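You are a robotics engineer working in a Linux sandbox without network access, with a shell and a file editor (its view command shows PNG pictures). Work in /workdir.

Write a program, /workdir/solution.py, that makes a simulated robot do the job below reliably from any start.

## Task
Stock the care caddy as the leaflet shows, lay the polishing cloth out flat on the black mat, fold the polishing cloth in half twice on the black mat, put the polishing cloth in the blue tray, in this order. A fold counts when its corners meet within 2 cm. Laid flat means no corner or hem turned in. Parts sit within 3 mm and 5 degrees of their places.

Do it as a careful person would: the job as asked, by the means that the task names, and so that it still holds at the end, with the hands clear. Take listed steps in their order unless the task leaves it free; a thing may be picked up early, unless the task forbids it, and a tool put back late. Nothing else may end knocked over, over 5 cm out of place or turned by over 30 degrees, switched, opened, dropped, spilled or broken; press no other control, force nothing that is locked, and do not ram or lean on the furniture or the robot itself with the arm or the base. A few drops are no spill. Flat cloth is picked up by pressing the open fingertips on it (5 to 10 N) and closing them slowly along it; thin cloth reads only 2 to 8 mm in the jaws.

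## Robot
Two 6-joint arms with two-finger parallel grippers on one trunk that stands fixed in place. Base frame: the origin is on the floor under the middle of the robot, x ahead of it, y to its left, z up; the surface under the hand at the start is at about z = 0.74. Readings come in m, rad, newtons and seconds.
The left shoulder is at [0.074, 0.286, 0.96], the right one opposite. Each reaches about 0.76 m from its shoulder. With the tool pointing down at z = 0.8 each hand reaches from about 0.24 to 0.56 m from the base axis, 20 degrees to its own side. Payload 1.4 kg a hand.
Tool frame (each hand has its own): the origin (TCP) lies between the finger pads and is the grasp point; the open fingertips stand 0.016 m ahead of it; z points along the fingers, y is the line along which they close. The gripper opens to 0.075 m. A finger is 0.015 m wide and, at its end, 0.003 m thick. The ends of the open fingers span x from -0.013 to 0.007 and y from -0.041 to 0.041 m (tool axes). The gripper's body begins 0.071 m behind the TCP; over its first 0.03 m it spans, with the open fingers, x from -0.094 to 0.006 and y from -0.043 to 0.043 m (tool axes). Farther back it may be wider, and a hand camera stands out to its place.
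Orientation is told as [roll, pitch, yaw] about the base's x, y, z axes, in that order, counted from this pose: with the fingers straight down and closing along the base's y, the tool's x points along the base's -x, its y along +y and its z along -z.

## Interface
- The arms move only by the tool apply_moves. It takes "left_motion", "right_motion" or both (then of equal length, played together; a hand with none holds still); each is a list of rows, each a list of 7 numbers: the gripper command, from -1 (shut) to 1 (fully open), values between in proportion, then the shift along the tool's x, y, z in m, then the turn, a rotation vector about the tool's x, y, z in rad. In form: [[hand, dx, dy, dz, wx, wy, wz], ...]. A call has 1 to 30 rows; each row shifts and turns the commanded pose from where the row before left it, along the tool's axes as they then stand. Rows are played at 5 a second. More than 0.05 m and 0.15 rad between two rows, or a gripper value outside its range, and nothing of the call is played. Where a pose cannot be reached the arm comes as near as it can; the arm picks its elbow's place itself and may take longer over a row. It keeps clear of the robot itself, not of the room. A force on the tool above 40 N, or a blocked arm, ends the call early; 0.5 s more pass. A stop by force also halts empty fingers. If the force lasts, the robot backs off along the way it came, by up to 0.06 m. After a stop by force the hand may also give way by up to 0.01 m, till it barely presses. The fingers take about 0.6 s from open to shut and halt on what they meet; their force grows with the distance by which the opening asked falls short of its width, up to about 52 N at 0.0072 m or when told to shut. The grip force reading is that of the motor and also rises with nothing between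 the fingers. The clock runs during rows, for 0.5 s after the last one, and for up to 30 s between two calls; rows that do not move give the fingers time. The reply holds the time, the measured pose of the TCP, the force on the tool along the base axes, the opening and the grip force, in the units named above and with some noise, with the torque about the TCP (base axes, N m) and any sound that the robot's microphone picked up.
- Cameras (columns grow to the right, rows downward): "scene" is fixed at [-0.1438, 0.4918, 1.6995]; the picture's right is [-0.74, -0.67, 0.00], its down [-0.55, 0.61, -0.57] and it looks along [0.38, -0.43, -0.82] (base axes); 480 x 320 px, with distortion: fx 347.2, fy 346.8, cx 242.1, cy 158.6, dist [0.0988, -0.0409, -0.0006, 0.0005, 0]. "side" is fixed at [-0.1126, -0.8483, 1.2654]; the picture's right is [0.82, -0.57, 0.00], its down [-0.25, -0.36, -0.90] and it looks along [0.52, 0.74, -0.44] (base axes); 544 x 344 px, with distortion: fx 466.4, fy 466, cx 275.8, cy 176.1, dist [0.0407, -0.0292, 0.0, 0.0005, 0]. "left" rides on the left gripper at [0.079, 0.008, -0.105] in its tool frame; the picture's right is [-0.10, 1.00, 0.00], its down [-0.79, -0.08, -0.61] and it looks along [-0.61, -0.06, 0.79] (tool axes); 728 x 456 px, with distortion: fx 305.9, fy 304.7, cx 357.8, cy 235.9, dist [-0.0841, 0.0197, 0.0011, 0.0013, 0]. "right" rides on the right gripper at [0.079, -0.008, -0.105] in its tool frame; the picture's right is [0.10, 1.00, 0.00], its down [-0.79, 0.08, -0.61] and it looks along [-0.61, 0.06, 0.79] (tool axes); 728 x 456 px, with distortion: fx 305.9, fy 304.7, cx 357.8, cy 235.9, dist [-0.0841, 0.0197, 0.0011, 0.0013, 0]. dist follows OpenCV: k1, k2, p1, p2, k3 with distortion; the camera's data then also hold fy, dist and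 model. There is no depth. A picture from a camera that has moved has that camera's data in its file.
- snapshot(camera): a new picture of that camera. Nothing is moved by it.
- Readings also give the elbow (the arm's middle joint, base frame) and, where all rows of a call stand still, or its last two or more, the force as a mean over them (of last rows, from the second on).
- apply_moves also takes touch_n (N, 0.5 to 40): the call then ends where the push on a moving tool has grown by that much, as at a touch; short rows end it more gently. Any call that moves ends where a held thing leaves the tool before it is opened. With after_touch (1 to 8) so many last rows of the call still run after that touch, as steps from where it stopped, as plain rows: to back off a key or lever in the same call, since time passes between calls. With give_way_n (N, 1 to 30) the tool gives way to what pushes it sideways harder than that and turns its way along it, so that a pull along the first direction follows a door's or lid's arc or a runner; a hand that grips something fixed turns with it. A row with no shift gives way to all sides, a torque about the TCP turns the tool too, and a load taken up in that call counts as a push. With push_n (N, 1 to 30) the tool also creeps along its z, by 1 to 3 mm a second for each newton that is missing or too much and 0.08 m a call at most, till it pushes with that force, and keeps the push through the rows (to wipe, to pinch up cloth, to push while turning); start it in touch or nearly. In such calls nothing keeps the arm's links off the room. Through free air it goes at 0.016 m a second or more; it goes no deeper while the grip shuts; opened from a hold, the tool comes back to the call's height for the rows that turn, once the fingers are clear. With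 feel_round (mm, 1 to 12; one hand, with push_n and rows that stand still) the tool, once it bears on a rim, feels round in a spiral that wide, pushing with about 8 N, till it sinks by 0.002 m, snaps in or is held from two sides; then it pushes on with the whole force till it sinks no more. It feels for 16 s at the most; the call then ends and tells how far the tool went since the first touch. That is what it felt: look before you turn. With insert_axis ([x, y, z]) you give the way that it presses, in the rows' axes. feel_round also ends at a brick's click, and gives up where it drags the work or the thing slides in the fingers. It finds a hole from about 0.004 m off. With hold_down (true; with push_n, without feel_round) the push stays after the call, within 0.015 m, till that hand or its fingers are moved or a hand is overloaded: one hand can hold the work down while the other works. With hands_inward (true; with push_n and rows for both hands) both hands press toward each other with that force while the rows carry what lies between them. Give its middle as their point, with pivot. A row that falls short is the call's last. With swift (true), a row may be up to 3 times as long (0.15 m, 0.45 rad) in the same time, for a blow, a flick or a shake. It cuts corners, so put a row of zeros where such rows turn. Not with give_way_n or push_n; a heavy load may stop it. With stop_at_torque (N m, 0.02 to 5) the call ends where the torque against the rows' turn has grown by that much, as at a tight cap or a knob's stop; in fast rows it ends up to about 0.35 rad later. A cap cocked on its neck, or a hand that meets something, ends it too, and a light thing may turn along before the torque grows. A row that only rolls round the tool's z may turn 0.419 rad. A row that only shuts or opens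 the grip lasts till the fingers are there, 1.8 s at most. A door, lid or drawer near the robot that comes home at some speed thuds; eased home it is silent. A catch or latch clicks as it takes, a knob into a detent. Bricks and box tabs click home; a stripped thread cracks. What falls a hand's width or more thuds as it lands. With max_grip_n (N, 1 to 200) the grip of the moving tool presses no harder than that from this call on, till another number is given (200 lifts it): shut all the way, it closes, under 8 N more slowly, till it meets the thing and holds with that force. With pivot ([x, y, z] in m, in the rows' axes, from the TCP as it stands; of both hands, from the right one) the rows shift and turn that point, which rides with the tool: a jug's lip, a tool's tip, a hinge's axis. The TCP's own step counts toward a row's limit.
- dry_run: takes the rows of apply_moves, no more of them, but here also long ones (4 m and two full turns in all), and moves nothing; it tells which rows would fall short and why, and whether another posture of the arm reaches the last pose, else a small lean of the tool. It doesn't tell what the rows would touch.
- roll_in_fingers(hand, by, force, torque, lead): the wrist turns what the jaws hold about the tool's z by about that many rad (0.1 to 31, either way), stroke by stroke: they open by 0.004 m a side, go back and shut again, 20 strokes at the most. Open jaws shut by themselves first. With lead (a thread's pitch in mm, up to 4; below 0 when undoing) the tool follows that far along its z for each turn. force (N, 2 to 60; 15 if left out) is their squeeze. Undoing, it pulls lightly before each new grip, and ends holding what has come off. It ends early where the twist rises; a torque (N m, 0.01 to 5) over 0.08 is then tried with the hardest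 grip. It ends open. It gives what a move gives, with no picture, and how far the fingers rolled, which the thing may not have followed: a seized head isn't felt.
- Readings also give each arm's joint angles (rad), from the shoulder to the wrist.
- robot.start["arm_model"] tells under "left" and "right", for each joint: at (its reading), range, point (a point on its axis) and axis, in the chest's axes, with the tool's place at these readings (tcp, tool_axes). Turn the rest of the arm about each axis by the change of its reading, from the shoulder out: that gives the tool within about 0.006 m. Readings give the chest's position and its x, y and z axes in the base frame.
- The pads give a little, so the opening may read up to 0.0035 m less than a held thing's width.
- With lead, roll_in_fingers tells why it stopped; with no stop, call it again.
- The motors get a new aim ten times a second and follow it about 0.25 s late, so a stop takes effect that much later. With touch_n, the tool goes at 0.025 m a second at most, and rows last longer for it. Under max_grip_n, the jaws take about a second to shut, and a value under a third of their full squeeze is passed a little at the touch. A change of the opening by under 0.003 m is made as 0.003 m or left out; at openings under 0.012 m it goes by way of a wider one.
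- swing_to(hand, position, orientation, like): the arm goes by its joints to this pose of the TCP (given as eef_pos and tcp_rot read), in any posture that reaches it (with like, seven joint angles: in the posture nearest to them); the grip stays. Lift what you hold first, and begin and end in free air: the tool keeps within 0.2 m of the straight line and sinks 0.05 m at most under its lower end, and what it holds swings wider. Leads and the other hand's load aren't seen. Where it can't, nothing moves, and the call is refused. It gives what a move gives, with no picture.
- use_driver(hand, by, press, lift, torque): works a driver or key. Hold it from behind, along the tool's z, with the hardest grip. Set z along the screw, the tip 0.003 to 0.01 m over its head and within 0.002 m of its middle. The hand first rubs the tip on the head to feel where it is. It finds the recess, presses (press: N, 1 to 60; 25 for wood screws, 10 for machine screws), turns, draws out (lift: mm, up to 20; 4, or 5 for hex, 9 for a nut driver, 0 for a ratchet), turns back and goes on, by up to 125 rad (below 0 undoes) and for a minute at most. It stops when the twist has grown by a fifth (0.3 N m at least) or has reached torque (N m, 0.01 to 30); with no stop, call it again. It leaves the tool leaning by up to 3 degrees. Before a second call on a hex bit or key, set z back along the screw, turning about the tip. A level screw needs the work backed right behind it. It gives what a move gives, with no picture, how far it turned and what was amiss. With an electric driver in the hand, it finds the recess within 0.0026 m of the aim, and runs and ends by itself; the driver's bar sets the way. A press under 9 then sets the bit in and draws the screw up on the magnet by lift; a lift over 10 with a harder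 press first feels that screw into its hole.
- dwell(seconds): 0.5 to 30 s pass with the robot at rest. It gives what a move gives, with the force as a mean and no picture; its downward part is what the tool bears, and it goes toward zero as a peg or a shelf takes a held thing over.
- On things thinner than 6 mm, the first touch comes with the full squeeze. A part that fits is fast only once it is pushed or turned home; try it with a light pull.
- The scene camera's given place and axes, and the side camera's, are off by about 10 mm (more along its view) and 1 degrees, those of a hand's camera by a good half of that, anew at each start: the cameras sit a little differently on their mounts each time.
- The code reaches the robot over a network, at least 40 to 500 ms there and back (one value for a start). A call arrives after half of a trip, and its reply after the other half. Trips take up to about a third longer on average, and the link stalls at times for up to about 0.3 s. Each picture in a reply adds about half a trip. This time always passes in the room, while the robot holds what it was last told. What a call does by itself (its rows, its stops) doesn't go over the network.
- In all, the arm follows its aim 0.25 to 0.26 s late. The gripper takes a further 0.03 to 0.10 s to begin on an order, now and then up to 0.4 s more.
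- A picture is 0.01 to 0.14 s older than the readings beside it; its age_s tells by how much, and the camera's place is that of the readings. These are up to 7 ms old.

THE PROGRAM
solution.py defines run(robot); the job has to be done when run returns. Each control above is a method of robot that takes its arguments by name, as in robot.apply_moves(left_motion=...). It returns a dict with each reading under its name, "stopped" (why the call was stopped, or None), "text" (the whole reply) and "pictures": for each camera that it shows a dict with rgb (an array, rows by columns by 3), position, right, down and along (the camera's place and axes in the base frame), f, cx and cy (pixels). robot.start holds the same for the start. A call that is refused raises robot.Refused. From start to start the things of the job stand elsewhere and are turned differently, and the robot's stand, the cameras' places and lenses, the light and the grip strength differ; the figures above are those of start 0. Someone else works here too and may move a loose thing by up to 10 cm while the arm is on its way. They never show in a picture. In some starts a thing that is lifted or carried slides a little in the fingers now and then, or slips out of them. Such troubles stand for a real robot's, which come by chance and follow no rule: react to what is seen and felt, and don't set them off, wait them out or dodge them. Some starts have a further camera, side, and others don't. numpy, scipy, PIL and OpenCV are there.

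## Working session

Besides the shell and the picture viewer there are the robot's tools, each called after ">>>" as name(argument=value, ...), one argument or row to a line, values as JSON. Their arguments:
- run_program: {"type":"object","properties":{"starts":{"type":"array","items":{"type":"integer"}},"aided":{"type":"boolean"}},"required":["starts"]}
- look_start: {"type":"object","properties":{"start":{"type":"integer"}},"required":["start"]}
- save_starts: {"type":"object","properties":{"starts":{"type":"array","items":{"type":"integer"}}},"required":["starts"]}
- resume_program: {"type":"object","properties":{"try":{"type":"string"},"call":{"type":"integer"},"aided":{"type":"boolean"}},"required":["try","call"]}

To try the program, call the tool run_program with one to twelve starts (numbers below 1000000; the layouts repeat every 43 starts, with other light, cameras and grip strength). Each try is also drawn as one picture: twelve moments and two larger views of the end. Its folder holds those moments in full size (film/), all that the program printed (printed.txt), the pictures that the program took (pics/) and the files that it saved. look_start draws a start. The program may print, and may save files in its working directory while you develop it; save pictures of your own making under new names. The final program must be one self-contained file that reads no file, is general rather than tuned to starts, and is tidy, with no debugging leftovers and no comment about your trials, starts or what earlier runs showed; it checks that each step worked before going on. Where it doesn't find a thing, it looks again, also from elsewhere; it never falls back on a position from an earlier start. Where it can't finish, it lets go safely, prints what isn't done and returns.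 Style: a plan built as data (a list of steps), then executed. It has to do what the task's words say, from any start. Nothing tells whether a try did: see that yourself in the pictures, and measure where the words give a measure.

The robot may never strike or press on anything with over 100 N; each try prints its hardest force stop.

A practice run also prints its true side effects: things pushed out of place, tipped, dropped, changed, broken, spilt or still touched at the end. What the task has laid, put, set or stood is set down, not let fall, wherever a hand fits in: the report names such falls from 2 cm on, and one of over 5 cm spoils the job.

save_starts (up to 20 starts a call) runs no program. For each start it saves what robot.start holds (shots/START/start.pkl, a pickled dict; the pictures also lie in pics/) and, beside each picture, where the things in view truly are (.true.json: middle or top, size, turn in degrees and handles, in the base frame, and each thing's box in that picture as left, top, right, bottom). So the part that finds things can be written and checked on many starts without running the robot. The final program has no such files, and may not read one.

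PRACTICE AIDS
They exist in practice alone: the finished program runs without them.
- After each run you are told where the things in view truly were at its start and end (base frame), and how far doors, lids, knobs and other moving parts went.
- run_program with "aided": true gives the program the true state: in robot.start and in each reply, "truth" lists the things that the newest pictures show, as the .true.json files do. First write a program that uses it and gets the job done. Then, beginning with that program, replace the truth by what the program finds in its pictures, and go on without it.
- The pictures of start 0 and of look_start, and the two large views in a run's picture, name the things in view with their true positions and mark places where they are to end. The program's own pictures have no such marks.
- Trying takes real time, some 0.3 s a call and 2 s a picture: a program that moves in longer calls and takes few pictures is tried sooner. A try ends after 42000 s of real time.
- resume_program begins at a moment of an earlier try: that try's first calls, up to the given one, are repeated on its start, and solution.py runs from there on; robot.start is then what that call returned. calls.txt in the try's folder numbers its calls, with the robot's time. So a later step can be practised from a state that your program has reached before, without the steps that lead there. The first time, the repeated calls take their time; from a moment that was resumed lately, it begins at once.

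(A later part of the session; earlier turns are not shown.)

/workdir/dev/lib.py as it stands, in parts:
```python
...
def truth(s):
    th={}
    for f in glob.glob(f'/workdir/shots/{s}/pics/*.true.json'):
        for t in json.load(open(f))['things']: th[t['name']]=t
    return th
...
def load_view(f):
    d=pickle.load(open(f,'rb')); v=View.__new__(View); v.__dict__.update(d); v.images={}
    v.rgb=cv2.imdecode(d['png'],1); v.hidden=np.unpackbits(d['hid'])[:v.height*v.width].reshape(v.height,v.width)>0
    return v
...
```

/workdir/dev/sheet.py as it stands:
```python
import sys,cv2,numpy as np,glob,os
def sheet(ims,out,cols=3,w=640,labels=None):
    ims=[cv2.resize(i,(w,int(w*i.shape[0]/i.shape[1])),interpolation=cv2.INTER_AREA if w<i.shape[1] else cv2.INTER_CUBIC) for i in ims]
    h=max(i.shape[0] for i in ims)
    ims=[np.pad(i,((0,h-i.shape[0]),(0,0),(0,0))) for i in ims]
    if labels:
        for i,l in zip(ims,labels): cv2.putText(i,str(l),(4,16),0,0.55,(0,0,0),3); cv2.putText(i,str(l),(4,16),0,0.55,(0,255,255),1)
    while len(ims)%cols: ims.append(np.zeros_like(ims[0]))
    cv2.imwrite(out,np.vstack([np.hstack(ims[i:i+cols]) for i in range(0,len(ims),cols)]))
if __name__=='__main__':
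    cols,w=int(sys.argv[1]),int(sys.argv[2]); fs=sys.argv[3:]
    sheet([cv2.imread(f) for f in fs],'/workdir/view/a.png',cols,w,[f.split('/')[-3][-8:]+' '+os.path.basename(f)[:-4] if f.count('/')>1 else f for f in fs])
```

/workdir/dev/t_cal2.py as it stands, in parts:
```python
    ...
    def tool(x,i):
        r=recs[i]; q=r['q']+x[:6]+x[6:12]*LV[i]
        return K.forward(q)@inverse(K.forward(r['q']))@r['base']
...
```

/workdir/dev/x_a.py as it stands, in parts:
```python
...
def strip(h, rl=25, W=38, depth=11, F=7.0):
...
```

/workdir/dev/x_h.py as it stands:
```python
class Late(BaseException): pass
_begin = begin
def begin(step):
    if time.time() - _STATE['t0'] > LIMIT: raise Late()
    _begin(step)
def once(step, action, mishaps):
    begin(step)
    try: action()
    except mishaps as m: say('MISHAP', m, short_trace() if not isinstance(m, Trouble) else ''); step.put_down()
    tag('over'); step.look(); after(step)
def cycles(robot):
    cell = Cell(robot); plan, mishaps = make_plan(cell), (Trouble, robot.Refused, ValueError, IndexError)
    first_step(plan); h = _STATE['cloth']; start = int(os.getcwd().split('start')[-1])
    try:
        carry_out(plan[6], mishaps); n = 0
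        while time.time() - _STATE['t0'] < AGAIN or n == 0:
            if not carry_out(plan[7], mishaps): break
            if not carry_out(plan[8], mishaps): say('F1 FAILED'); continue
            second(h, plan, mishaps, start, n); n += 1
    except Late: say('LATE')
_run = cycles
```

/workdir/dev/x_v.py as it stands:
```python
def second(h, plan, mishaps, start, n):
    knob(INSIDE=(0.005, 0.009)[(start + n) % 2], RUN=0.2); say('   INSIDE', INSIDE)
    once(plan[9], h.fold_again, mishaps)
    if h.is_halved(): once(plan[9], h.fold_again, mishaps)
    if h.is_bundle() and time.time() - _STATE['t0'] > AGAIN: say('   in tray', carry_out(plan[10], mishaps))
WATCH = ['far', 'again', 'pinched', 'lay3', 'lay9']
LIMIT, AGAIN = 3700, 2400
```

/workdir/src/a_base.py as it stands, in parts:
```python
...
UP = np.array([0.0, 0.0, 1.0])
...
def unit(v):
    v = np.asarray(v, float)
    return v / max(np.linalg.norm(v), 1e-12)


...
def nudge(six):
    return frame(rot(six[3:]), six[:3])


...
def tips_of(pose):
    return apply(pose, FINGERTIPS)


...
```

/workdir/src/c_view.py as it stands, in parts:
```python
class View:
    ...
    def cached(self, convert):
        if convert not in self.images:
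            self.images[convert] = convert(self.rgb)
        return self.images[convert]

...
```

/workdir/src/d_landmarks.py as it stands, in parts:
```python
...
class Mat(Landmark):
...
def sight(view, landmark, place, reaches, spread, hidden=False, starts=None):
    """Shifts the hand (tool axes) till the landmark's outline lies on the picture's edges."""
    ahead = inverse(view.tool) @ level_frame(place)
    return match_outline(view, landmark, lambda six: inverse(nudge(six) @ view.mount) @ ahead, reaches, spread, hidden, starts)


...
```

```bash
cd /workdir; ls; ls dev; cat dev/resume.txt | cut -c1-220 | tail -90
```

```text
__pycache__
bak_src_052
bak_src_054
bak_src_055
bak_src_063
bak_src_103
bak_src_117
bak_src_134
bak_src_143
bak_src_149
bak_src_158
bak_src_160
bak_src_162
bak_src_164
dev
pics
py
runs
shots
solution.py
src
src_old
start0
view
ar.py
balls.npy
cal.pkl
cs.sh
curl.py
fake.py
ff.py
fs.sh
g2.py
g3.py
gg.py
hh.py
hooks.py
jw.py
lg.sh
lib.py
ls.sh
mk.sh
off.py
ov.py
probe_data.pkl
reach.py
resume.txt
seatstat.py
seq.py
sheet.py
st.py
strip.py
summ.py
summ2.py
sv.py
t.py
t1.py
t2.py
t3.py
t4.py
t_arch.py
t_blunt.py
t_cal.py
t_cal2.py
t_data.py
t_drift.py
t_dry.py
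t_end.py
t_f.py
t_f1.py
t_f2.py
t_face.py
t_face2.py
t_fix.py
t_free.py
t_holes.py
t_mid.py
t_mount.py
t_over.py
t_part.py
t_plan.py
t_probe.py
t_probe2.py
t_probe3.py
t_probe4.py
t_roll.py
t_seat.py
t_shape.py
t_sim.py
t_sur.py
t_tips.py
t_tr.py
t_tumble.py
t_turn.py
t_two.py
t_two2.py
t_two3.py
t_two4.py
t_two5.py
t_v.py
tips.pkl
tp.py
undefined.py
vv.py
x_a.py
x_c.py
x_calib.py
x_cloth1.py
x_cloth2.py
x_cloth3.py
x_cloth4.py
x_cloth5.py
x_common.py
x_dev.py
x_dry.py
x_e.py
x_f.py
x_fold1.py
x_fold2.py
x_fold3.py
x_fric.py
x_g.py
x_h.py
x_iron.py
x_k.py
x_late.py
x_lib.py
x_p.py
x_probe.py
x_q.py
x_r.py
x_run.py
x_s.py
x_sim.py
x_smoke.py
x_smoke2.py
x_stock.py
x_t.py
x_two.py
x_v.py
x_w.py
xs.py
zz.py
078 055_start10 102 look('F');f4(h)
079 055_start31 168 look('F');f4(h,drag=45)
080 055_start10 102 look('F');f5(h)
081 055_start31 168 look('F');f5(h,drag=40,e=7)
082 055_start10 102 look('F');f5(h,stops=(112,76))
083 055_start10 102 look('F');f6(h);look('G')
084 055_start31 168 look('F');f6(h,drag=30,e=7);look('G')
085 055_start9 158 look('F');f6(h);look('G')
086 055_start10 102 look('F');f7(h,ROLL(100));look('G')
087 055_start31 168 look('F');f7(h,ROLL(100));look('G')
088 055_start31 168 look('F');f8(h);look('G')
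089 055_start9 158 look('F');f8(h);look('G')
090 055_start31 168 look('F');f8(h);look('G')
091 055_start9 158 look('F');f8(h);look('G')
092 055_start31 168 look('F');f9(h,e=3);look('G')
093 055_start9 158 look('F');f9(h,e=4);look('G')
094 055_start9 158 look('F');f10(h,e=4);look('G')
095 055_start10 102 look('F');f10(h,e=4);look('G')
096 055_start31 168 look('F');e1(h,[(0,10,60,12),(-85,18,60,12),(85,7,45,2)]);look('F')
097 055_start10 102 look('F');e1(h,[(0,18,50,10),(-85,7,60,2),(85,7,45,14)]);look('F')
098 055_start31 168 look('F');f11(h,e=4);look('G')
099 055_start9 158 look('F');f11(h,e=4);look('G')
100 055_start10 102 look('F');f11(h,e=4,W1=36);look('G')
101 055_start31 168 look('F');e2(h,[(0,10,55,14,25),(-85,10,55,14,25),(85,15,55,14,25)]);look('F')
102 055_start10 102 look('F');e2(h,[(0,10,55,16,-25),(-85,10,55,16,-25),(85,10,55,16,25)]);look('F')
103 055_start9 158 look('F');e2(h,[(0,10,55,18,25),(-85,10,55,18,-25),(85,10,55,18,0)]);look('F')
104 055_start31 148 look();upto(10);plan[9].__dict__.update(tries=1,fall_back=None);plan[8].__dict__.update(fall_back=None);8
105 104_start31 171 look('G');h.fold_again();look('G')
106 055_start9 141 look();upto(10);plan[9].__dict__.update(tries=1,fall_back=None);plan[8].__dict__.update(fall_back=None);8
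107 055_start10 83 look();upto(10);plan[9].__dict__.update(tries=1,fall_back=None);plan[8].__dict__.update(fall_back=None);8
108 055_start10 83 look();g1(h,55,(0.41,-0.075));look('F');g2(h);look('G')
109 055_start9 141 look();g1(h,55,(0.39,-0.075));look('F');g2(h);look('G')
110 107_start10 106 look('F');s1(h);look('G')
111 107_start10 106 look('F');s1(h,1);look('G')
112 104_start31 171 look('F');s1(h,-1,yn=45);look('G')
113 107_start10 106 look('F');s2(h,1);look('G')
114 104_start31 171 look('F');s2(h,-1);look('G')
115 107_start10 106 look('F');s3(h,1,lays=(P1,P2,P3));look('G')
116 104_start31 171 look('F');s3(h,-1,lays=(P1,P2,P3));look('G')
117 104_start31 171 look('F');iron(h);look('F');s3(h,-1,lays=(P2,));look('G')
118 cloth
119 118_start4 258 look('F');p1(h);look('G')
120 118_start4 258 look('F');p1(h,W=70,W2=30);look('G')
121 118_start4 258 look('F');p1(h,W=55,W2=16);look('G')
122 118_start4 258 look('F');p1(h,W=70,W2=30);look('G')
123 118_start4 258 look('F');p1(h,-1,W=74,W2=30,inset=8,roll=63,depth=15);look('G')
124 118_start4 258 look('F');p1(h,W=70,W2=30,aside=-16);look('G')
125 118_start4 258 look('F');p1(h,W=70,W2=30,aside=-5,high=0.6,lead=35);look('G')
126 118_start4 258 look('F');p1(h,W=70,W2=30,twist=35,lead=25);look('G')
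127 118_start4 258 look('F');p2(h);look('G')
128 118_start4 258 look('F');p2(h,W=48,edge=4,aside=8,high=0.8,zs=10);look('G')
129 118_start4 258 look('F');p3(h);look('F');p3(h,roll=24,Wi=52,depth=8);look('F')
130 118_start5 123 look();place(h);look();f1(h);look('F')
131 118_start5 123 look();r1(h);look('F')
132 118_start5 123 look();hump1(h,'left',2,3,45,0);hump1(h,'right',1,0,60,0);hump1(h,'left',3,0,55,14);hump1(h,'right',0,3,70,22);look('F')
133 118_start5 123 look();edge1(h,3,32);edge1(h,0,25);edge1(h,2,19);edge1(h,1,13);look('F')
134 118_start5 123 look();m1(h,32,stops=(2,3,4,5,6,7,8,9));look('F')
135 118_start5 123 look();knob(STOPS=[4,5,6,7]);h.fold_once();look('F');h.fold_again();look('G');h.put_away();look('T')
136 135_start5 155 look('F');h.fold_again();look('G');h.put_away();look('T')
137 135_start5 155 look('F');knob(BESIDE=0.045,SHRINK=0.002);h.fold_again();look('G')
138 135_start5 155 look('F');knob(BESIDE=0.048,SHRINK=0.004,KEEP=0.5);h.fold_again();look('G')
139 135_start5 155 look('F');knob(BESIDE=0.048,SHRINK=0.008,KEEP=1.0,HUMP_TO=0.024,DEEP=0.023,CLEAR=0.002,SHORT=0.028);h.fold_again();look('G')
140 135_start5 155 look('F');rockhump(h,'left');rockhump(h,'right',F=18.0)
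141 135_start5 155 look('F');arch2(h);look('G')
142 135_start5 155 look('F');lift2(h);look('G')
143 135_start5 155 look('F');lift2(h);look('G')
144 135_start5 155 look('F');h.fold_again();look('G');h.put_away();look('T')
145 135_start5 155 look('F');h.fold_again();look('G');h.put_away();look('T')
146 135_start5 155 look('F');h.fold_again();look('G');h.put_away();look('T')
147 146_start5 175 again(h);look('G');h.put_away();look('T')
148 146_start5 175 again(h);look('G');h.put_away();look('T')
149 146_start5 175 again(h);look('G')
150 cloth
151 cloth
152 118_start5 123 look();knob(SPARE=0.005);h.fold_once();look('F');far1(h);look('F');far1(h,dy=50);look('F');far1(h,dy=-40,out=-3,W=40);look('F')
153 118_start5 123 look();knob(WATCH=False);h.fold_once();knob(WATCH=True);look('F');sweep(h);nearp(h);checkpoint(c,h);lay2(h,stops=(3,6));look('G')
154 153_start5 146 look('F');sweep(h,ll=35);nearp(h);checkpoint(c,h);lay2(h,stops=(3,6));look('G')
155 153_start5 146 look('F');sweep(h,ll=32);nearp(h);checkpoint(c,h);lay2(h,stops=(3,6));look('G')
156 118_start5 123 look();f1r(h);look('F');farp(h);strip(h);checkpoint(c,h);lay2(h,stops=(3,),rolls=(0,0),end=0.14);look('G')
157 153_start5 146 look('F');ruck(h);onruck(h);lay1(h,roll=0.4);look('G')
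158 153_start5 146 look('F');farstrip(h);nearp(h,ry=0,rl=22,inset=10);checkpoint(c,h);lay2(h,stops=(3,),rolls=(0,0.2),end=0.14);look('G')
159 118_start5 123 look();knob(WATCH=False);h.fold_once();knob(WATCH=True);look('F');h.fold_again();look('G')
160 153_start5 146 look('F');h.fold_again();look('G')
161 153_start5 146 look('F');h.fold_again();look('G');h.put_away();look('T')
162 cloth
163 153_start5 146 look('F');h.fold_again();look('G')
165 153_start5 146 look('F');series(h,1,2);series(h,2,1)
166 153_start5 146 look('F');knob(FORCED=0);h.fold_again();look('G')
167 153_start5 146 look('F');knob(FORCED=0);h.fold_again();look('G')
168 cloth
```

```bash
cd /workdir; for r in $(ls runs | cut -c1-3 | sort -u | awk '$1>=55 && $1<=167'); do for d in runs/${r}_*; do [ -f $d/log.txt ] || continue; s=$(grep -h "STATE [FG]" $d/log.txt | sed -E 's/.*STATE ([FG])[r0-9]* .*(MEET \{[^}]*\}|MAX [0-9]+).*/\1:\2/' | sed 's/MEET //; s/MAX //' | cut -c1-24 | tr '\n' ' '); [ -n "$s" ] && echo "$(basename $d) $s"; done; done | cut -c1-150; grep -h -A1 "^def " dev/x_f.py dev/x_g.py dev/x_h.py dev/x_s.py dev/x_p.py dev/x_q.py dev/x_r.py dev/x_t.py dev/x_v.py dev/x_k.py dev/x_e.py 2>/dev/null | grep '^def \|"""' | cut -c1-200
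```

```text
055_start0 F:{21:2,30:1} F:{21:2,30:2} 
055_start10 F:{21:0,30:6} F:{21:1,30:7} 
055_start11 F:{} 
055_start13 F:{} 
055_start16 F:{10:2,32:3} F:{10:5,20:8,21:3,30:8,3 
055_start31 F:{10:7,32:5} F:{10:6,32:4} 
055_start5 F:{10:25,32:25} F:{10:36,20:2,21:35,30:2 
055_start8 F:{10:31,32:13} F:{10:38,32:13} 
055_start9 F:{21:3,30:6} F:{21:3,30:5} 
064_start8 F:{10:29,32:18} F:{} F:{} F:{} F:{} F:{21:10,30:8} G:{10:12,20:30,21:22,30: 
065_start0 F:{} F:{} F:{} F:{} F:{} F:{} F:{} F:{10:63,32:7} 
067_start10 F:{21:31,30:15} 
071_start10 F:{21:1,30:17} G:{10:83,20:92,21:97,32: 
072_start10 F:{21:1,30:17} G:{10:65,20:50,21:21,30: 
073_start9 F:{21:7,30:16} G:{10:14,20:17,21:3,30:2 
074_start31 F:{10:7,32:5} G:{10:87,20:109,21:25,30 
075_start10 F:{21:1,30:17} 
076_start9 F:{21:7,30:16} 
077_start31 F:{10:7,32:5} 
078_start10 F:{21:1,30:17} 
079_start31 F:{10:7,32:5} 
080_start10 F:{21:1,30:17} 
081_start31 F:{10:7,32:5} 
082_start10 F:{21:1,30:17} 
083_start10 F:{21:1,30:17} G:{10:86,20:60,21:27,30: 
084_start31 F:{10:7,32:5} G:{10:21,20:46,21:32,30: 
085_start9 F:{21:7,30:16} G:{10:39,20:74,21:35,30: 
086_start10 F:{21:1,30:17} G:{21:2,30:18} 
087_start31 F:{10:7,32:5} G:{10:23,20:68,21:88,30: 
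088_start31 F:{10:7,32:5} G:{10:6,32:4} 
089_start9 F:{21:7,30:16} G:{10:58,20:74,21:19,32: 
090_start31 F:{10:7,32:5} G:{10:25,20:26,21:23,30: 
091_start9 F:{21:7,30:16} G:{10:2,20:27,21:25,30:2 
092_start31 F:{10:7,32:5} G:{10:9,32:4} 
093_start9 F:{21:7,30:16} G:{10:50,20:69,21:24,30: 
094_start9 F:{21:7,30:16} G:{20:107,21:97,30:108,3 
095_start10 F:{21:1,30:17} G:{10:33,20:17,21:44,30: 
096_start31 F:{10:7,32:5} F:{10:16,32:9} 
097_start10 F:{21:1,30:17} F:{21:4,30:7} 
098_start31 F:{10:7,32:5} G:{10:29,20:21,21:25,30: 
099_start9 F:{21:7,30:16} G:{10:23,20:21,21:25,30: 
100_start10 F:{21:1,30:17} G:{10:17,20:25,21:11,30: 
101_start31 F:{10:7,32:5} F:{10:22,32:5} 
102_start10 F:{21:1,30:17} F:{21:18,30:18} 
103_start9 F:{21:7,30:16} F:{21:4,30:13} 
104_start31 F:{10:3,32:2} 
105_start31 G:{10:3,32:2} G:{10:17,20:18,21:34,30: 
106_start9 F:{21:1,30:17} G:{10:27,20:29,21:24,30: 
107_start10 F:{21:3,30:5} G:{10:39,20:48,21:10,30: 
108_start10 F:{21:9,30:4} G:{10:15,20:35,21:20,30: 
109_start9 F:{} G:{} 
110_start10 F:{21:3,30:5} G:{21:2,30:5} 
111_start10 F:{21:3,30:5} G:{10:11,20:14,21:19,30: 
112_start31 F:{10:3,32:2} G:{10:28,20:14,21:29,30: 
113_start10 F:{21:3,30:5} G:{10:25,20:27,21:4,30:3 
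114_start31 F:{10:3,32:2} G:{10:3,20:41,21:40,30:4 
115_start10 F:{21:3,30:5} G:{10:20,20:38,21:50,30: 
116_start31 F:{10:3,32:2} G:{10:38,20:31,21:23,30: 
117_start31 F:{10:3,32:2} F:{10:4,32:2} G:{10:39,20:5,21:38,30:9 
118_start0 F:{21:14,30:9} G:82 G:82 
118_start10 F:{21:22,30:6} G:35 G:36 
118_start12 F:{21:30,30:8} 
118_start14 F:{10:9,32:8} G:{10:9,32:8} F:{10:15,32:10} G:57 G:55 
118_start16 F:{21:7,30:13} G:{20:83,21:64,30:100,31 G:{20:84,21:62,30:100,31 
118_start3 F:{10:21,32:59} 
118_start4 F:{21:4,30:5} G:39 G:40 
118_start5 F:{21:25,30:2} G:26 G:23 
118_start6 F:{21:54,30:24} 
118_start8 F:{10:24,32:7} G:72 G:70 
118_start9 F:{10:22,32:15} G:78 G:77 
119_start4 F:{21:4,30:5} G:{10:14,30:4,31:14} 
120_start4 F:{21:4,30:5} G:{21:5,30:6} 
121_start4 F:{21:4,30:5} G:{21:10,30:6} 
122_start4 F:{21:4,30:5} G:27 
123_start4 F:{21:4,30:5} G:{10:33,20:29,21:5} 
124_start4 F:{21:4,30:5} G:{10:18,20:116,30:4,31: 
125_start4 F:{21:4,30:5} G:16 
126_start4 F:{21:4,30:5} G:24 
127_start4 F:{21:4,30:5} G:{10:32,21:101,30:6,31: 
128_start4 F:{21:4,30:5} G:{10:37,21:98,30:5,31:4 
129_start4 F:{21:4,30:5} F:{21:24,30:5} F:{21:7,30:7} 
130_start5 F:{} 
131_start5 F:{32:24} 
132_start5 F:{} 
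133_start5 F:{} 
134_start5 F:{21:3,30:3} 
135_start5 F:{21:10,30:4} G:{21:10,30:4} 
136_start5 F:{21:10,30:4} G:36 
137_start5 F:{21:10,30:4} G:{21:5,30:3} 
138_start5 F:{21:10,30:4} G:{20:10,30:4,32:9} 
139_start5 F:{21:10,30:4} G:{20:15,30:4,32:18} 
140_start5 F:{21:10,30:4} 
141_start5 F:{21:10,30:4} G:{21:10,30:4} 
142_start5 F:{21:10,30:4} G:{21:10,30:4} 
143_start5 F:{21:10,30:4} G:32 
144_start5 F:{21:10,30:4} G:120 
145_start5 F:{21:10,30:4} G:18 
146_start5 F:{21:10,30:4} G:17 
147_start5 G:{21:4,30:4} 
148_start5 G:60 
149_start5 G:17 
151_start11 F:{10:28,32:17} G:{10:29,32:19} 
151_start13 F:{10:8,32:7} G:62 
151_start15 F:{21:2,30:4} G:37 
151_start17 F:{10:12,32:1} G:{10:6,20:52,21:47,32:1 
151_start18 F:{10:8,32:15} G:90 
151_start19 F:{10:4,32:2} G:62 
151_start2 F:{21:10,30:7} G:{21:4,31:54,32:52} 
151_start20 F:{10:6,32:3} G:48 
151_start21 F:{10:2,32:8} G:73 
151_start22 F:{21:10,30:6} G:{21:10,30:22} F:{21:2,30:4} 
151_start7 F:{10:3,32:6} G:{10:3,30:19,31:18} 
152_start5 F:{21:10,30:2} F:{21:6,30:2} F:{21:12,30:2} F:{21:12,30:16} 
153_start5 F:{21:9,30:2} 
154_start5 F:{21:9,30:2} 
155_start5 F:{21:9,30:2} G:79 
156_start5 F:{21:17,30:11} G:68 
157_start5 F:{21:9,30:2} G:48 
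158_start5 F:{21:9,30:2} G:48 
159_start5 F:{21:8,30:2} G:24 
160_start5 F:{21:9,30:2} G:14 
161_start5 F:{21:9,30:2} G:22 
162_start10 F:{10:21,32:24} 
162_start14 F:{21:34,30:36} G:{21:39,30:32} 
162_start16 F:{10:1,32:6} G:{21:103,30:2} 
162_start19 F:{10:5,32:6} G:{10:20,32:38} 
162_start22 F:{21:36,30:18} 
162_start3 F:{10:13,32:5} G:{10:12,32:6} 
162_start31 F:{10:3,32:4} G:14 
162_start6 F:{21:16,30:13} G:{21:19,30:15} 
162_start7 F:{21:8,30:9} G:17 
162_start8 F:{21:17,30:17} G:77 F:{21:3,30:13} G:78 
162_start9 F:{21:15,30:4} G:{21:18,30:16} 
163_start5 F:{21:9,30:2} G:15 
164_start227 F:{10:22,32:16} G:39 
164_start235 F:{21:14,30:5} G:36 F:{21:19,30:38} 
164_start236 F:{21:11,30:11} G:27 
164_start240 F:{21:34,30:28} G:56 
164_start241 F:{21:19,30:9} G:70 F:{10:26,32:46} 
164_start248 F:{21:4,30:9} G:57 F:{10:8,32:2} G:{21:26,30:57} F:{21:4,30:9} 
164_start251 F:{21:3,30:3} G:17 
164_start254 F:{10:4,32:2} G:67 F:{10:12,32:30} G:112 
164_start256 F:{10:11,32:5} G:14 
165_start5 F:{21:9,30:2} [194 t367.8 r2788] STATE [206 t386.8 r2889] STATE [222 t421.1 r3126] STATE 
166_start5 F:{21:9,30:2} 
167_start5 F:{21:9,30:2} G:19 
def seen_corners(h, view, expected, within=0.03):
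def expected_dirs(points, bulk):
def settle(c, poses, force):
def close(c, sides, W, rows=5):
def legs(c, s, pts, along):
def fold1(c, h, near, way=-1, W=0.045, force=7, inset=0.012, taut=0.008, wipe=0.025):
def release(c, sides, way, wipe, W=0.045):
def strip_ends(f, p, e, along):
    """extent of the strip along its length, near its fold edge and near its open edge"""
def fold2(c, h, near, s1=0.012, W1=0.075, lift=0.04, share=0.5, W2=0.05, f2=3, wipe=0.025, sg=1, drag=0.06, bias=0.0035, tilt=0.0):
def carry(c, h, kind='drag', W=0.04, force=6):
def square_up(c, h, depth=0.012, w=0.018, force=6, s='right', W=0.07, inw=None):
def carry2(c, h, kind, W=0.06, force=6, depth=0.022):
def begin(step):
def once(step, action, mishaps):
def cycles(robot):
def slanted(h, side, point, yaw, width, want=0.0, roll=0.0, rolls=(0, -10, 10, -20, 20, -30, 30), skip=()):
    """poses with the tips at a point closing across yaw, sorted by how far they lean; roll>0 tips the top of the hand outward"""
def duo(h, points, yaws, width, **k):
def pairs(): return ' '.join('%d,%d/%d,%d' % (*a, *b) for a, b in _STATE.pop('pairs', []))
def f1_plan(h, far, way, middle, yaw, half=0.1245, W=0.045):
def tilted(h, side, point, yaw, width, most=62, level_only=False):
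    """poses with the tips at a point, tilted from fingers-down at this yaw, least tilt first"""
def duo2(h, points, yaws, widths, weights=(1, 1), level_only=(False, False), margin=0.008):
def nose(h, side, corner, inward, yaw, W, depth, F, pose=None, lift=0.02):
def s1(h, e=-1, W=62, depth=22, F=7.0, yn=90, drag=40, high=125, stop=0, over=0, op=30, Wn=45):
def second(h, side, pose, corner, inward, W, depth, F):
def s2(h, e=-1, W=55, depth=20, F=7.0, yn=45, high=105, over=0, op=30, Wn=50, turn=(90, 60), two=True, wipe=0, tilt=0):
def s3(h, e=-1, W=55, depth=20, F=7.0, yn=45, lays=(P1,), over=0, op=30, Wn=55, span=112, fold='near', lift=290, first=True):
def iron(h, F=6.0, inset=8, fold='near'):
def page(point, inward, roll, lean=0.0):
def watch(h, side, name, B, o=None):
def p1(h, e=1, W=70, W2=48, F=10.0, inset=10, roll=60, lean=10, depth=13, Wi=38, aside=0, stop=0, slack=0.12, r2=0.98, wipe=35, zend=14, zin=0.5, high=1.0, twist=0, lead=0, short=17):
def p2(h, e=1, side='left', W=42, edge=7, F=10.0, lean=10, aside=0, high=0.6, lead=35, short=17, zend=11, op=44, wipe=70, zs=8, stop=0, slack=0.12, more=()):
def p3(h, roll=32, Wi=44, depth=10, keep=0.0, W=70, W2=30, F=10.0, inset=10, aside=-5, zin=0.5, lean=0):
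def facing(point, inward, turn, roll, lean):
def watch(h, sides, name, B, o=None):
def place(h):
def f1(h, W=70, W2=30, F=8.0, g=53, inset=10, lean=23, depth=13, Wi=46, high=0.6, lead=35, short=17, zend=14, wipe=30, op=16, wing=45, stop=0, zw=4):
def page(point, inward, roll, lean=0.0):
def watch(h, side, name, B, o=None):
def r1(h, W=70, W2=24, F=8.0, inset=10, roll=60, lean=10, depth=13, Wi=38, aside=0, stop=0, slack=0.12, r2=0.98, wipe=35, zend=14, zin=0.5, high=0.6, lead=35, short=17):
def profile(cloth, corner, inward, along):
def hump1(h, side, ci, cj, W, W2, g=53, inset=10, F=8.0, keep=1.0):
    """hump on the hem from corner ci toward corner cj"""
def facing(point, inward, turn, roll, lean):
def edge1(h, ci, bite, W=40, g=10, F=7.0, roll=2, keep=0.0, stages=(0.55, 0.25), rise=0, lean=None):
    """edge pinch across the near or far hem at corner ci"""
def m1(h, W=45, F=7.0, inset=17, lay=None, stops=(), wipe=25, speed=0.13):
def run(robot):
def second(h, plan, mishaps, start, n):
def bear(h, side, pose, force, rounds=2):
def rockhump(h, side, beside=0.05, F=10.0, W=0.07, W2=0.028, amp=4.0, keep=0.5, scan=True):
def arch2(h, inset=0.06, beside=0.047, W=0.062, W2=0.045, F=19.0, lean=0.6, jaws=0.03, deep=0.018, clear=0.002, short=0.024, ahead_by=0.0, turn=True):
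def turn_over(h, start, end, last, ahead, inward, high=0.6):
def lift2(h, inset=0.028, W=0.042, out=0.003, F=7.0, H=0.045, lean=0.75, beside=0.03, enter=0.04, jaws=0.045, deep=0.02, clear=0.004, short=0.026, high=0.6):
def peek(h, side, corner, inward, t, k, yaw=None):
def setup(h, i):
def down(h, side, pose, width=0.0):
def snap(h, side, corner, k, t):
def posed(h, side, p, ridge, width, far=None):
def skim(h, i, rises=(0.003, 0.002), start=0.045, end=0.03, across=True):
def flip(h, a, b):
def drag(h, side, a, by, force=5):
def edge(h, i):
def untuck2(h, i, depth=0.085, high=0.06):
def run(robot):
```

```bash
cd /workdir; for s in 19 235 248 3 4 5 7; do echo == $s; grep "TRY\|ST far\|ST lay3\|STATE [FG]\|near \[" runs/168_start$s/log.txt | sed -E 's/ t[0-9.]+ r[0-9]+//' | awk '/TRY/{last=$0; next} /ST far/{print last} {print}' | cut -c1-200; done
```

```text
== 19
[106] STATE F4 open 0.52 area 0.0433 sides [151,296,139,300] fill 0.905 dent 15 yaw 4 box [156,306] mat 1 MEET {10:23,32:39} z [2,4,1,11] xy [[57,154],[69,134],[61,-153],[88,-126]]
[349] STATE F14 open 0.5 area 0.0414 sides [142,283,144,289] fill 0.969 dent 5 yaw 0 box [147,291] mat 1 MEET {10:8,32:6} z [1,5,7,3] xy [[75,147],[75,140],[80,-141],[75,-140]]
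[409] TRY 4 l lean 15 W 52 in 15 F 8 tilt -4,-9 slid [6,-3] | w 3.6 came [[28,27],[33,30]] ok | spans [244,210] off [10,-18] tails [[-79,110],[-75,72]]
[411]    ST far 0:[35,107,1] 1:[43,67,1] 2:[48,-70,6] 3:[43,-73,3] z 30 w [35] top 68 F [-2.  2. -0.]
[419] STATE G15 open 0.41 area 0.0336 sides [164,163,149,242] fill 0.720 dent 94 yaw 1 box [179,261] mat 1 MEET {10:38,32:5} z [1,8,8,4] xy [[88,94],[93,56],[93,-84],[89,-84]]
[539] STATE F20 open 0.52 area 0.0421 sides [146,290,143,289] fill 0.979 dent 3 yaw 1 box [147,293] mat 1 MEET {10:9,32:8} z [1,5,6,1] xy [[65,148],[71,142],[80,-142],[73,-140]]
[559] TRY 1 l lean 11 W 52 in 12 F 8 tilt -1,-34 slid [10,-8] | w 3.3 came [[25,19],[28,21]] ok | spans [287,284] off [7,-4] tails [[-110,133],[-110,125]]
[561]    ST far 0:[24,130,1] 1:[31,121,3] 2:[37,-101,4] 3:[28,-101,1] z 27 w [33] top 41 F [-2.  1.  0.]
[564]    near [47,8,3] edge -20 ends 302 [-6,302,0] hand [100,-14,14]
[575]    ST lay3 0:[19,-1,24] 1:[38,13,35] 2:[89,-31,73] 3:[69,-4,56] z 169 w [30,32] top 187 F [-1. -1. -1.]
[582] STATE G21 open 0.28 area 0.0217 sides [126,152,177,140] fill 0.798 dent 41 yaw 3 box [169,161] mat 1 at [[-29,-20,6],[-21,-1,2],[30,12,4],[19,10,3]] MAX 67 xy 67
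== 235
[259] STATE F10 open 0.5 area 0.0422 sides [145,294,143,287] fill 0.979 dent 2 yaw 0 box [145,297] mat 1 MEET {10:7,32:11} z [4,1,3,1] xy [[65,-149],[65,-142],[61,145],[70,139]]
[312] TRY 4 r lean 5 W 52 in 10 F 10 tilt -0,-1 slid [2,0] | w 3.6 came [[26,24],[23,16]] ok | spans [250,280] off [-19,15] tails [[-115,85],[-118,123]]
[314]    ST far 0:[30,-112,5] 1:[20,-116,1] 2:[5,125,8] 3:[37,85,1] z 14 w [22] top 34 F [-1. -1. -1.]
[317]    near [52,0,3] edge -33 ends 305 [-13,305,0] hand [98,8,12]
[327]    ST lay3 0:[62,-6,56] 1:[28,-7,35] 2:[31,18,36] 3:[77,-9,82] z 173 w [22,29] top 193 F [-3. -1. -0.]
[334] STATE G11 open 0.3 area 0.0237 sides [156,157,158,148] fill 0.832 dent 18 yaw 11 box [173,164] mat 1 at [[13,1,4],[-21,-18,5],[-23,-17,1],[31,34,5]] MAX 74 xy 74
== 248
[134] STATE F5 open 0.51 area 0.0430 sides [146,293,146,291] fill 0.967 dent 2 yaw 0 box [150,297] mat 1 MEET {21:9,30:12} z [1,1,9,8] xy [[49,159],[68,-127],[67,-132],[56,151]]
[167] STATE G6 open 0.5 area 0.0418 sides [141,289,143,293] fill 0.949 dent 4 yaw 0 box [150,294] mat 1 MEET {21:7,30:11} z [1,1,7,7] xy [[53,156],[70,-124],[70,-129],[59,148]]
[223] TRY 4 l lean 5 W 52 in 15 F 9 tilt 3,-2 slid [1,-1] | w 4.3 came [[19,19],[17,25]] ok | spans [282,255] off [12,-16] tails [[-105,139],[-110,103]]
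[225]    ST far 0:[0,139,1] 1:[22,-106,1] 2:[24,-109,8] 3:[20,103,2] z 14 w [42] top 34 F [-1.  1.  0.]
[228]    near [29,-1,3] edge -24 ends 289 [5,289,0] hand [109,5,12]
[237]    ST lay3 0:[57,3,37] 1:[63,-2,47] 2:[71,-10,54] 3:[76,7,71] z 172 w [27,42] top 185 F [-1.  0. -0.]
[244] STATE G7 open 0.26 area 0.0210 sides [141,160,145,135] fill 0.914 dent 5 yaw -0 box [145,158] mat 1 at [[-4,-10,2],[-2,-8,4],[2,-6,10],[4,25,1]] MAX 36 xy 36
[387] STATE F12 open 0.51 area 0.0428 sides [146,288,147,294] fill 0.983 dent 2 yaw 1 box [148,293] mat 1 MEET {21:19,30:6} z [1,5,9,4] xy [[51,156],[57,-116],[69,-131],[54,151]]
[443] TRY 4 l lean 9 W 52 in 15 F 10 tilt 2,-7 slid [2,-2] | w 5.3 came [[26,24],[27,28]] ok | spans [237,244] off [10,-13] tails [[-66,121],[-83,107]]
[445]    ST far 0:[15,119,1] 1:[19,-61,3] 2:[38,-77,9] 3:[19,104,5] z 23 w [50] top 41 F [-1.  0. -0.]
[448]    near [67,-2,3] edge -37 ends 277 [15,277,0] hand [91,-4,16]
[457]    ST lay3 0:[57,7,52] 1:[62,-13,85] 2:[71,-35,73] 3:[66,18,68] z 172 w [34,48] top 193 F [ 2.  1. -1.]
[464] STATE G13 open 0.26 area 0.0214 sides [160,151,142,136] fill 0.924 dent 4 yaw -2 box [156,148] mat 1 at [[-7,-14,1],[-3,15,6],[8,-6,15],[1,4,2]] MAX 30 xy 29
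== 3
[137] STATE F5 open 0.52 area 0.0422 sides [144,296,143,290] fill 0.975 dent 1 yaw 1 box [146,297] mat 1 MEET {10:9,32:15} z [1,1,1,1] xy [[63,-140],[65,-131],[41,154],[53,144]]
[189] TRY 4 l lean 8 W 52 in 16 F 10 tilt 1,-9 slid [2,1] | w 3.5 came [[17,29],[17,24]] ok | spans [276,283] off [-7,9] tails [[-120,110],[-115,127]]
[191]    ST far 0:[15,-121,2] 1:[11,-117,1] 2:[-1,126,1] 3:[12,108,1] z 18 w [35] top 30 F [-1.  0.  0.]
[194]    near [47,-5,3] edge -18 ends 297 [1,297,0] hand [105,6,13]
[203]    ST lay3 0:[45,-11,49] 1:[38,-11,44] 2:[43,5,34] 3:[52,4,51] z 170 w [32,35] top 186 F [ 2.  0. -0.]
[210] STATE G6 open 0.27 area 0.0213 sides [147,163,146,133] fill 0.898 dent 12 yaw -12 box [151,157] mat 1 at [[-3,-3,3],[-11,-8,2],[-5,-7,1],[19,18,5]] MAX 39 xy 39
== 4
[273] STATE F11 open 0.51 area 0.0429 sides [147,288,145,293] fill 0.979 dent 2 yaw 0 box [149,294] mat 1 MEET {21:9,30:10} z [3,3,11,13] xy [[66,-143],[65,143],[60,142],[65,-142]]
[337] TRY 5 l lean 7 W 52 in 12 F 9 tilt -1,-13 slid [2,-2] | w 4.3 came [[25,14],[25,20]] ok | spans [278,251] off [10,-14] tails [[-107,132],[-108,98]]
[339]    ST far 0:[29,-104,3] 1:[8,133,4] 2:[32,99,5] 3:[27,-104,12] z 26 w [43] top 47 F [-2.  2. -1.]
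[342]    near [47,5,3] edge -22 ends 293 [1,293,0] hand [104,-10,16]
[351]    ST lay3 0:[80,0,61] 1:[43,-4,27] 2:[75,7,61] 3:[76,-43,76] z 174 w [26,43] top 189 F [-1. -1. -1.]
[358] STATE G12 open 0.28 area 0.0219 sides [159,148,139,147] fill 0.870 dent 15 yaw -5 box [159,158] mat 1 at [[13,-8,1],[-45,8,1],[19,4,1],[13,-3,15]] MAX 64 xy 64
== 5
[171] STATE F6 open 0.51 area 0.0419 sides [142,293,143,291] fill 0.971 dent 2 yaw -2 box [146,296] mat 1 MEET {10:6,32:9} z [2,1,1,8] xy [[64,139],[64,133],[44,-151],[46,-145]]
[223] TRY 4 r lean 4 W 52 in 13 F 8 tilt 3,10 slid [3,2] | w 3.2 came [[18,17],[20,16]] ok | spans [282,264] off [6,6] tails [[-131,116],[-114,114]]
[225]    ST far 0:[22,114,2] 1:[18,116,1] 2:[-4,-129,1] 3:[8,-111,7] z 16 w [32] top 26 F [-0. -1. -1.]
[228]    near [41,5,3] edge -20 ends 294 [13,294,0] hand [102,-9,14]
[237]    ST lay3 0:[53,0,49] 1:[48,-7,43] 2:[52,-9,45] 3:[66,-24,71] z 175 w [31,85] top 190 F [-3. -2. -1.]
[244] STATE G7 open 0.28 area 0.0225 sides [160,152,145,148] fill 0.930 dent 8 yaw 3 box [159,152] mat 1 at [[-1,5,3],[-8,-7,1],[-1,-9,2],[11,11,9]] MAX 27 xy 26
== 7
[195] STATE F7 open 0.53 area 0.0427 sides [145,288,146,294] fill 0.985 dent 2 yaw -0 box [148,293] mat 1 MEET {21:2,30:7} z [3,3,3,9] xy [[75,136],[70,-145],[68,-147],[70,135]]
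[287] STATE G8 open 0.48 area 0.0410 sides [145,260,151,295] fill 0.894 dent 10 yaw 8 box [158,290] mat 0 MEET {21:4,30:6} z [3,1,3,8] xy [[59,133],[95,-117],[93,-120],[57,129]]
[526] STATE F17 open 0.51 area 0.0422 sides [144,292,144,290] fill 0.966 dent 2 yaw -3 box [148,295] mat 1 MEET {21:27,30:5} z [5,3,5,2] xy [[78,137],[59,-127],[59,-154],[79,133]]
[556] TRY 2 l lean 4 W 52 in 16 F 12 tilt -3,-22 slid [1,-3] | w 3.9 came [[22,14],[18,15]] ok | spans [254,277] off [3,-16] tails [[-95,122],[-127,117]]
[558]    ST far 0:[35,122,4] 1:[28,-94,1] 2:[25,-126,6] 3:[36,117,2] z 17 w [39] top 28 F [-1.  1.  0.]
[561]    near [36,0,3] edge -14 ends 286 [-6,286,0] hand [97,-7,14]
[569]    ST lay3 0:[69,15,41] 1:[65,-7,88] 2:[64,-10,40] 3:[64,-7,37] z 172 w [25,35] top 184 F [-0. -1. -0.]
[576] STATE G18 open 0.27 area 0.0219 sides [152,159,141,144] fill 0.912 dent 4 yaw 0 box [154,156] mat 1 at [[8,1,1],[3,24,3],[-5,-14,5],[-5,-12,1]] MAX 40 xy 40
```

```bash
cd /workdir; cat > dev/lat.py <<'EOF'
from lib import *
def fixed(v):
    mat=Mat(v.mat); cloth=ndimage.binary_dilation(v.cached(clothiness)>0.7,iterations=6)
    seen=sight(v,mat,mat.place,(10,5,3),[0.008]*3+[0.015]*3,cloth)
    return (v.tool@nudge(seen[0]),seen[2]) if seen else (v.tool,0)
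for r in sys.argv[1:]:
  for d in sorted(glob.glob(f'runs/{r}*')):
    out=''
    for f in sorted(glob.glob(d+'/views/*.pkl')):
        t=pickle.load(open(f,'rb'))['tag']
        if t not in ('st hover','edge','x pressed','x shut'): continue
        v=load_view(f); k=np.array(v.truth['polishing cloth']['own_corners'])
        if np.ptp(k[:,0])>0.1: continue
        o=np.argsort(k[:,1]); a=unit((k[o[2:]].mean(0)-k[o[:2]].mean(0))*[1,1,0]); mid=k.mean(0); ah=np.cross(a,UP)
        T,sh=fixed(v); p=tips_of(v.tool); q=tips_of(T)
        if t=='st hover': out+=f"\n{os.path.basename(d)[4:]} {v.name} mid {mid[0]:.2f},{mid[1]:.2f}"
        out+=f" |{t[-5:].strip()[:2]} {(p-mid)@a*1000:.0f}/{(q-mid)@a*1000:.0f}"+('?' if sh<0.6 else '')
    print(out)
EOF
./py dev/lat.py 168
```

```text
start19 361_left mid 0.50,-0.00 |ho -3/-2 |ed -3/-3 |ed -4/-4 |es -4/-4 |sh -9/-8
start19 374_left mid 0.51,-0.00 |ho 1/3 |ed -3/-3 |es -6/-4 |sh -5/-4
start19 385_left mid 0.52,0.01 |ho -2/-0 |ed -3/-3 |ed -3/-3 |es -6/-4 |sh -7/-4
start19 398_left mid 0.53,0.01 |ho 5/7 |ed -5/-5 |ed 0/1 |ed -3/-3 |es -5/-3 |sh -6/-3
start19 551_left mid 0.49,0.00 |ho -2/-0 |ed -4/-4 |es -5/-4 |sh -10/-8



start235 271_right mid 0.45,-0.04 |ho 3/3 |ed -0/-0 |es -0/-0 |sh 0/-2
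start235 282_right mid 0.46,-0.05 |ho -3/-4 |ed 6/6 |es 5/6 |sh 5/5
start235 294_right mid 0.46,-0.05 |ho 6/5 |ed 8/8 |es 9/8 |sh 12/11
start235 305_right mid 0.46,-0.04 |ho 2/1 |ed 7/8 |es 9/7 |sh 6/6


start248 146_left mid 0.44,0.02 |ho -10/-9? |ed -32/-34 |ed -29/-29 |ed -30/-30 |ed -31/-31 |es -32/-32 |sh -32/-33
start248 164_left mid 0.44,0.02 |ho -41/-44
start248 179_left mid 0.44,0.02 |ho -7/-4 |ed -14/-15 |es -13/-14 |sh -15/-17
start248 190_left mid 0.45,0.02 |ho -12/-9 |ed -11/-13 |ed -10/-10 |es -8/-9 |sh -5/-6
start248 203_left mid 0.45,0.02 |ho -6/-8 |ed -5/-6 |ed -10/-11 |es -11/-11 |sh -8/-9
start248 216_left mid 0.45,0.02 |ho -1/-1 |ed -7/-9 |es -8/-9 |sh -6/-6
start248 399_left mid 0.44,0.02 |ho -15/-17 |ed -16/-17 |es -17/-18 |sh -16/-18
start248 410_left mid 0.45,0.02 |ho -8/-4? |ed -22/-24 |ed -18/-20 |ed -22/-22 |es -21/-22 |sh -23/-25
start248 425_left mid 0.47,0.02 |ho -23/-25 |ed -15/-17 |es -15/-17 |sh -15/-17
start248 436_left mid 0.47,0.02 |ho -10/-11 |ed -18/-19 |es -19/-20 |sh -18/-19


start256 156_left mid 0.49,0.01 |ho -1/0 |ed 0/3 |es -2/-1 |sh 7/8
start256 168_left mid 0.51,0.00 |ho 0/1 |ed 1/0 |es -1/0 |sh -3/-2
start256 179_left mid 0.53,0.01 |ho 5/4 |ed 2/1 |es -1/0 |sh -1/0
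start256 190_left mid 0.54,0.00 |ho 5/6 |ed -1/0 |es -1/1 |sh -1/-0
start256 201_left mid 0.55,0.00 |ho 19/19 |ed -1/1 |es -2/-0 |sh -3/-1

start3 149_left mid 0.44,0.02 |ho -2/-2 |ed -7/-7 |es -8/-7 |sh -5/-4
start3 160_left mid 0.45,0.01 |ho -2/-3 |ed -5/-5 |es -5/-5 |sh -3/-4
start3 171_left mid 0.45,0.02 |ho -9/-10 |ed -5/-6 |es -7/-6 |sh -5/-4
start3 182_left mid 0.46,0.01 |ho -0/-1 |ed -5/-5 |es -5/-6 |sh -1/-2

start4 285_left mid 0.45,0.01 |ho 1/2 |ed -3/-2 |es -3/-2 |sh -4/-3
start4 296_left mid 0.46,0.01 |ho 0/1 |ed -0/0 |es -1/-0 |sh -2/-0
start4 308_left mid 0.46,0.01 |ho -2/-1 |ed -4/-4 |es -5/-4 |sh -7/-7
start4 319_left mid 0.46,0.01 |ho -5/-4 |ed -3/-3 |es -4/-3 |sh -5/-5
start4 330_left mid 0.47,0.01 |ho 1/2 |ed 2/2 |es 1/1 |sh -3/-3

start5 183_right mid 0.43,-0.06 |ho 2/1 |ed 6/6 |es 7/6 |sh 5/5
start5 194_right mid 0.44,-0.06 |ho 6/4 |ed 3/3 |es 3/3 |sh 3/2
start5 205_right mid 0.44,-0.06 |ho 2/1 |ed 5/6 |es 6/5 |sh 8/8
start5 216_right mid 0.45,-0.06 |ho 2/1 |ed 4/3 |es 5/4 |sh 3/2

start7 207_left mid 0.45,0.01 |ho 6/8 |ed 1/2 |es -0/2 |sh -1/1
start7 219_left mid 0.47,0.01 |ho 10/13 |ed 3/4 |es 2/4 |sh 1/2
start7 230_left mid 0.48,0.02 |ho -2/1 |ed -3/-2 |es -7/-5 |sh -10/-8
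start7 241_left mid 0.49,0.01 |ho 10/12 |ed -1/1 |es -3/-1 |sh -10/-8
start7 252_left mid 0.50,0.01 |ho 6/8 |ed -4/-4 |es -8/-6 |sh -10/-9
start7 263_left mid 0.51,0.01 |ho 10/13 |ed -6/-6 |es -6/-5 |sh -11/-10
start7 275_left mid 0.51,0.01 |ho 3/3 |ed -3/-3 |es -7/-6 |sh -12/-10
start7 538_left mid 0.45,0.01 |ho -0/2 |ed -2/-0 |es -3/-0 |sh -6/-3
start7 549_left mid 0.46,0.01 |ho 1/3 |ed -1/-0 |es -1/-0 |sh -5/-4
```

```bash
cd /workdir; sed -i "s/    mat=Mat(v.mat); cloth=/    m=v.truth['black mat']['top']; mat=Mat(np.array([m[0],m[1],0.0])); v.matoff=(np.array(v.mat)-mat.place)*1000; cloth=/; s/seen=sight(v,mat,mat.place,(10,5,3),\[0.008\]\*3+\[0.015\]\*3,cloth)/seen=sight(v,mat,mat.place,(16,10,5,3),[0.01]*3+[0.015]*3,cloth)/" dev/lat.py; sed -i 's/mid {mid\[0\]:.2f},{mid\[1\]:.2f}"/mat {v.matoff.round()}"/' dev/lat.py; ./py dev/lat.py 168
```

```text
start19 361_left mat [-5.  0. -5.] |ho -3/-2 |ed -3/-3 |ed -4/-4 |es -4/-4 |sh -9/-8
start19 374_left mat [-5.  0. -5.] |ho 1/2 |ed -3/-3 |es -6/-4 |sh -5/-4
start19 385_left mat [-5.  0. -5.] |ho -2/-1 |ed -3/-3 |ed -3/-3 |es -6/-4 |sh -7/-5
start19 398_left mat [-5.  0. -5.] |ho 5/7 |ed -5/-5 |ed 0/0 |ed -3/-3 |es -5/-3 |sh -6/-3
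start19 551_left mat [-5.  0. -5.] |ho -2/-1 |ed -4/-3 |es -5/-6 |sh -10/-8



start235 271_right mat [ 1.  2. 14.] |ho 3/-0 |ed -0/-3 |es -0/-3 |sh 0/-5
start235 282_right mat [ 1.  2. 14.] |ho -3/-6 |ed 6/3 |es 5/2 |sh 5/1
start235 294_right mat [ 1.  2. 14.] |ho 6/2 |ed 8/5 |es 9/5 |sh 12/8
start235 305_right mat [ 1.  2. 14.] |ho 2/-2 |ed 7/4 |es 9/4 |sh 6/2


start248 146_left mat [ 10.  -9. -38.] |ho -10/-4? |ed -32/-28 |ed -29/-14 |ed -30/-15 |ed -31/-17 |es -32/-17 |sh -32/-17
start248 164_left mat [ 10.  -9. -38.] |ho -41/-31
start248 179_left mat [ 10.  -9. -38.] |ho -7/8 |ed -14/-2 |es -13/-1 |sh -15/-3
start248 190_left mat [ 10.  -9. -38.] |ho -12/2 |ed -11/1 |ed -10/4 |es -8/4 |sh -5/8
start248 203_left mat [ 10.  -9. -38.] |ho -6/4 |ed -5/7 |ed -10/3 |es -11/3 |sh -8/5
start248 216_left mat [ 10.  -9. -38.] |ho -1/11 |ed -7/5 |es -8/5 |sh -6/8
start248 399_left mat [ 10.  -9. -38.] |ho -15/-4 |ed -16/-3 |es -17/-4 |sh -16/-4
start248 410_left mat [ 10.  -9. -38.] |ho -8/7 |ed -22/-9 |ed -18/-6 |ed -22/-7 |es -21/-7 |sh -23/-9
start248 425_left mat [ 10.  -9. -38.] |ho -23/-11 |ed -15/-2 |es -15/-2 |sh -15/-2
start248 436_left mat [ 10.  -9. -38.] |ho -10/2 |ed -18/-3 |es -19/-4 |sh -18/-3


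start256 156_left mat [-1.  0. -1.] |ho -1/-0 |ed 0/2 |es -2/-1 |sh 7/8
start256 168_left mat [-1.  0. -1.] |ho 0/1 |ed 1/0 |es -1/0 |sh -3/-2
start256 179_left mat [-1.  0. -1.] |ho 5/4 |ed 2/1 |es -1/0 |sh -1/-0
start256 190_left mat [-1.  0. -1.] |ho 5/5 |ed -1/0 |es -1/1 |sh -1/-1
start256 201_left mat [-1.  0. -1.] |ho 19/18 |ed -1/0 |es -2/-1 |sh -3/-2

start3 149_left mat [ 13.  -5. -20.] |ho -2/2 |ed -7/-0 |es -8/-0 |sh -5/2
start3 160_left mat [ 13.  -5. -20.] |ho -2/1 |ed -5/0 |es -5/1 |sh -3/2
start3 171_left mat [ 13.  -5. -20.] |ho -9/-6 |ed -5/0 |es -7/0 |sh -5/1
start3 182_left mat [ 13.  -5. -20.] |ho -0/4 |ed -5/0 |es -5/0 |sh -1/4

start4 285_left mat [ 6.  2. -7.] |ho 1/1 |ed -3/-2 |es -3/-3 |sh -4/-4
start4 296_left mat [ 6.  2. -7.] |ho 0/0 |ed -0/-1 |es -1/-1 |sh -2/-1
start4 308_left mat [ 6.  2. -7.] |ho -2/-2 |ed -4/-4 |es -5/-4 |sh -7/-8
start4 319_left mat [ 6.  2. -7.] |ho -5/-5 |ed -3/-4 |es -4/-4 |sh -5/-5
start4 330_left mat [ 6.  2. -7.] |ho 1/1 |ed 2/2 |es 1/1 |sh -3/-3

start5 183_right mat [13.  4. 11.] |ho 2/-4 |ed 6/1 |es 7/1 |sh 5/-1
start5 194_right mat [13.  4. 11.] |ho 6/-1 |ed 3/-3 |es 3/-3 |sh 3/-4
start5 205_right mat [13.  4. 11.] |ho 2/-4 |ed 5/-0 |es 6/-1 |sh 8/1
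start5 216_right mat [13.  4. 11.] |ho 2/-4 |ed 4/-3 |es 5/-3 |sh 3/-4

start7 207_left mat [-1.  5.  8.] |ho 6/3 |ed 1/-4 |es -0/-4 |sh -1/-5
start7 219_left mat [-1.  5.  8.] |ho 10/7 |ed 3/-2 |es 2/-2 |sh 1/-4
start7 230_left mat [-1.  5.  8.] |ho -2/-4 |ed -3/-8 |es -7/-11 |sh -10/-15
start7 241_left mat [-1.  5.  8.] |ho 10/6 |ed -1/-6 |es -3/-8 |sh -10/-15
start7 252_left mat [-1.  5.  8.] |ho 6/3 |ed -4/-11 |es -8/-13 |sh -10/-12
start7 263_left mat [-1.  5.  8.] |ho 10/7 |ed -6/-12 |es -6/-12 |sh -11/-14
start7 275_left mat [-1.  5.  8.] |ho 3/-3 |ed -3/-6 |es -7/-9 |sh -12/-13
start7 538_left mat [-1.  5.  8.] |ho -0/-4 |ed -2/-6 |es -3/-6 |sh -6/-9
start7 549_left mat [-1.  5.  8.] |ho 1/-2 |ed -1/-6 |es -1/-6 |sh -5/-10
```

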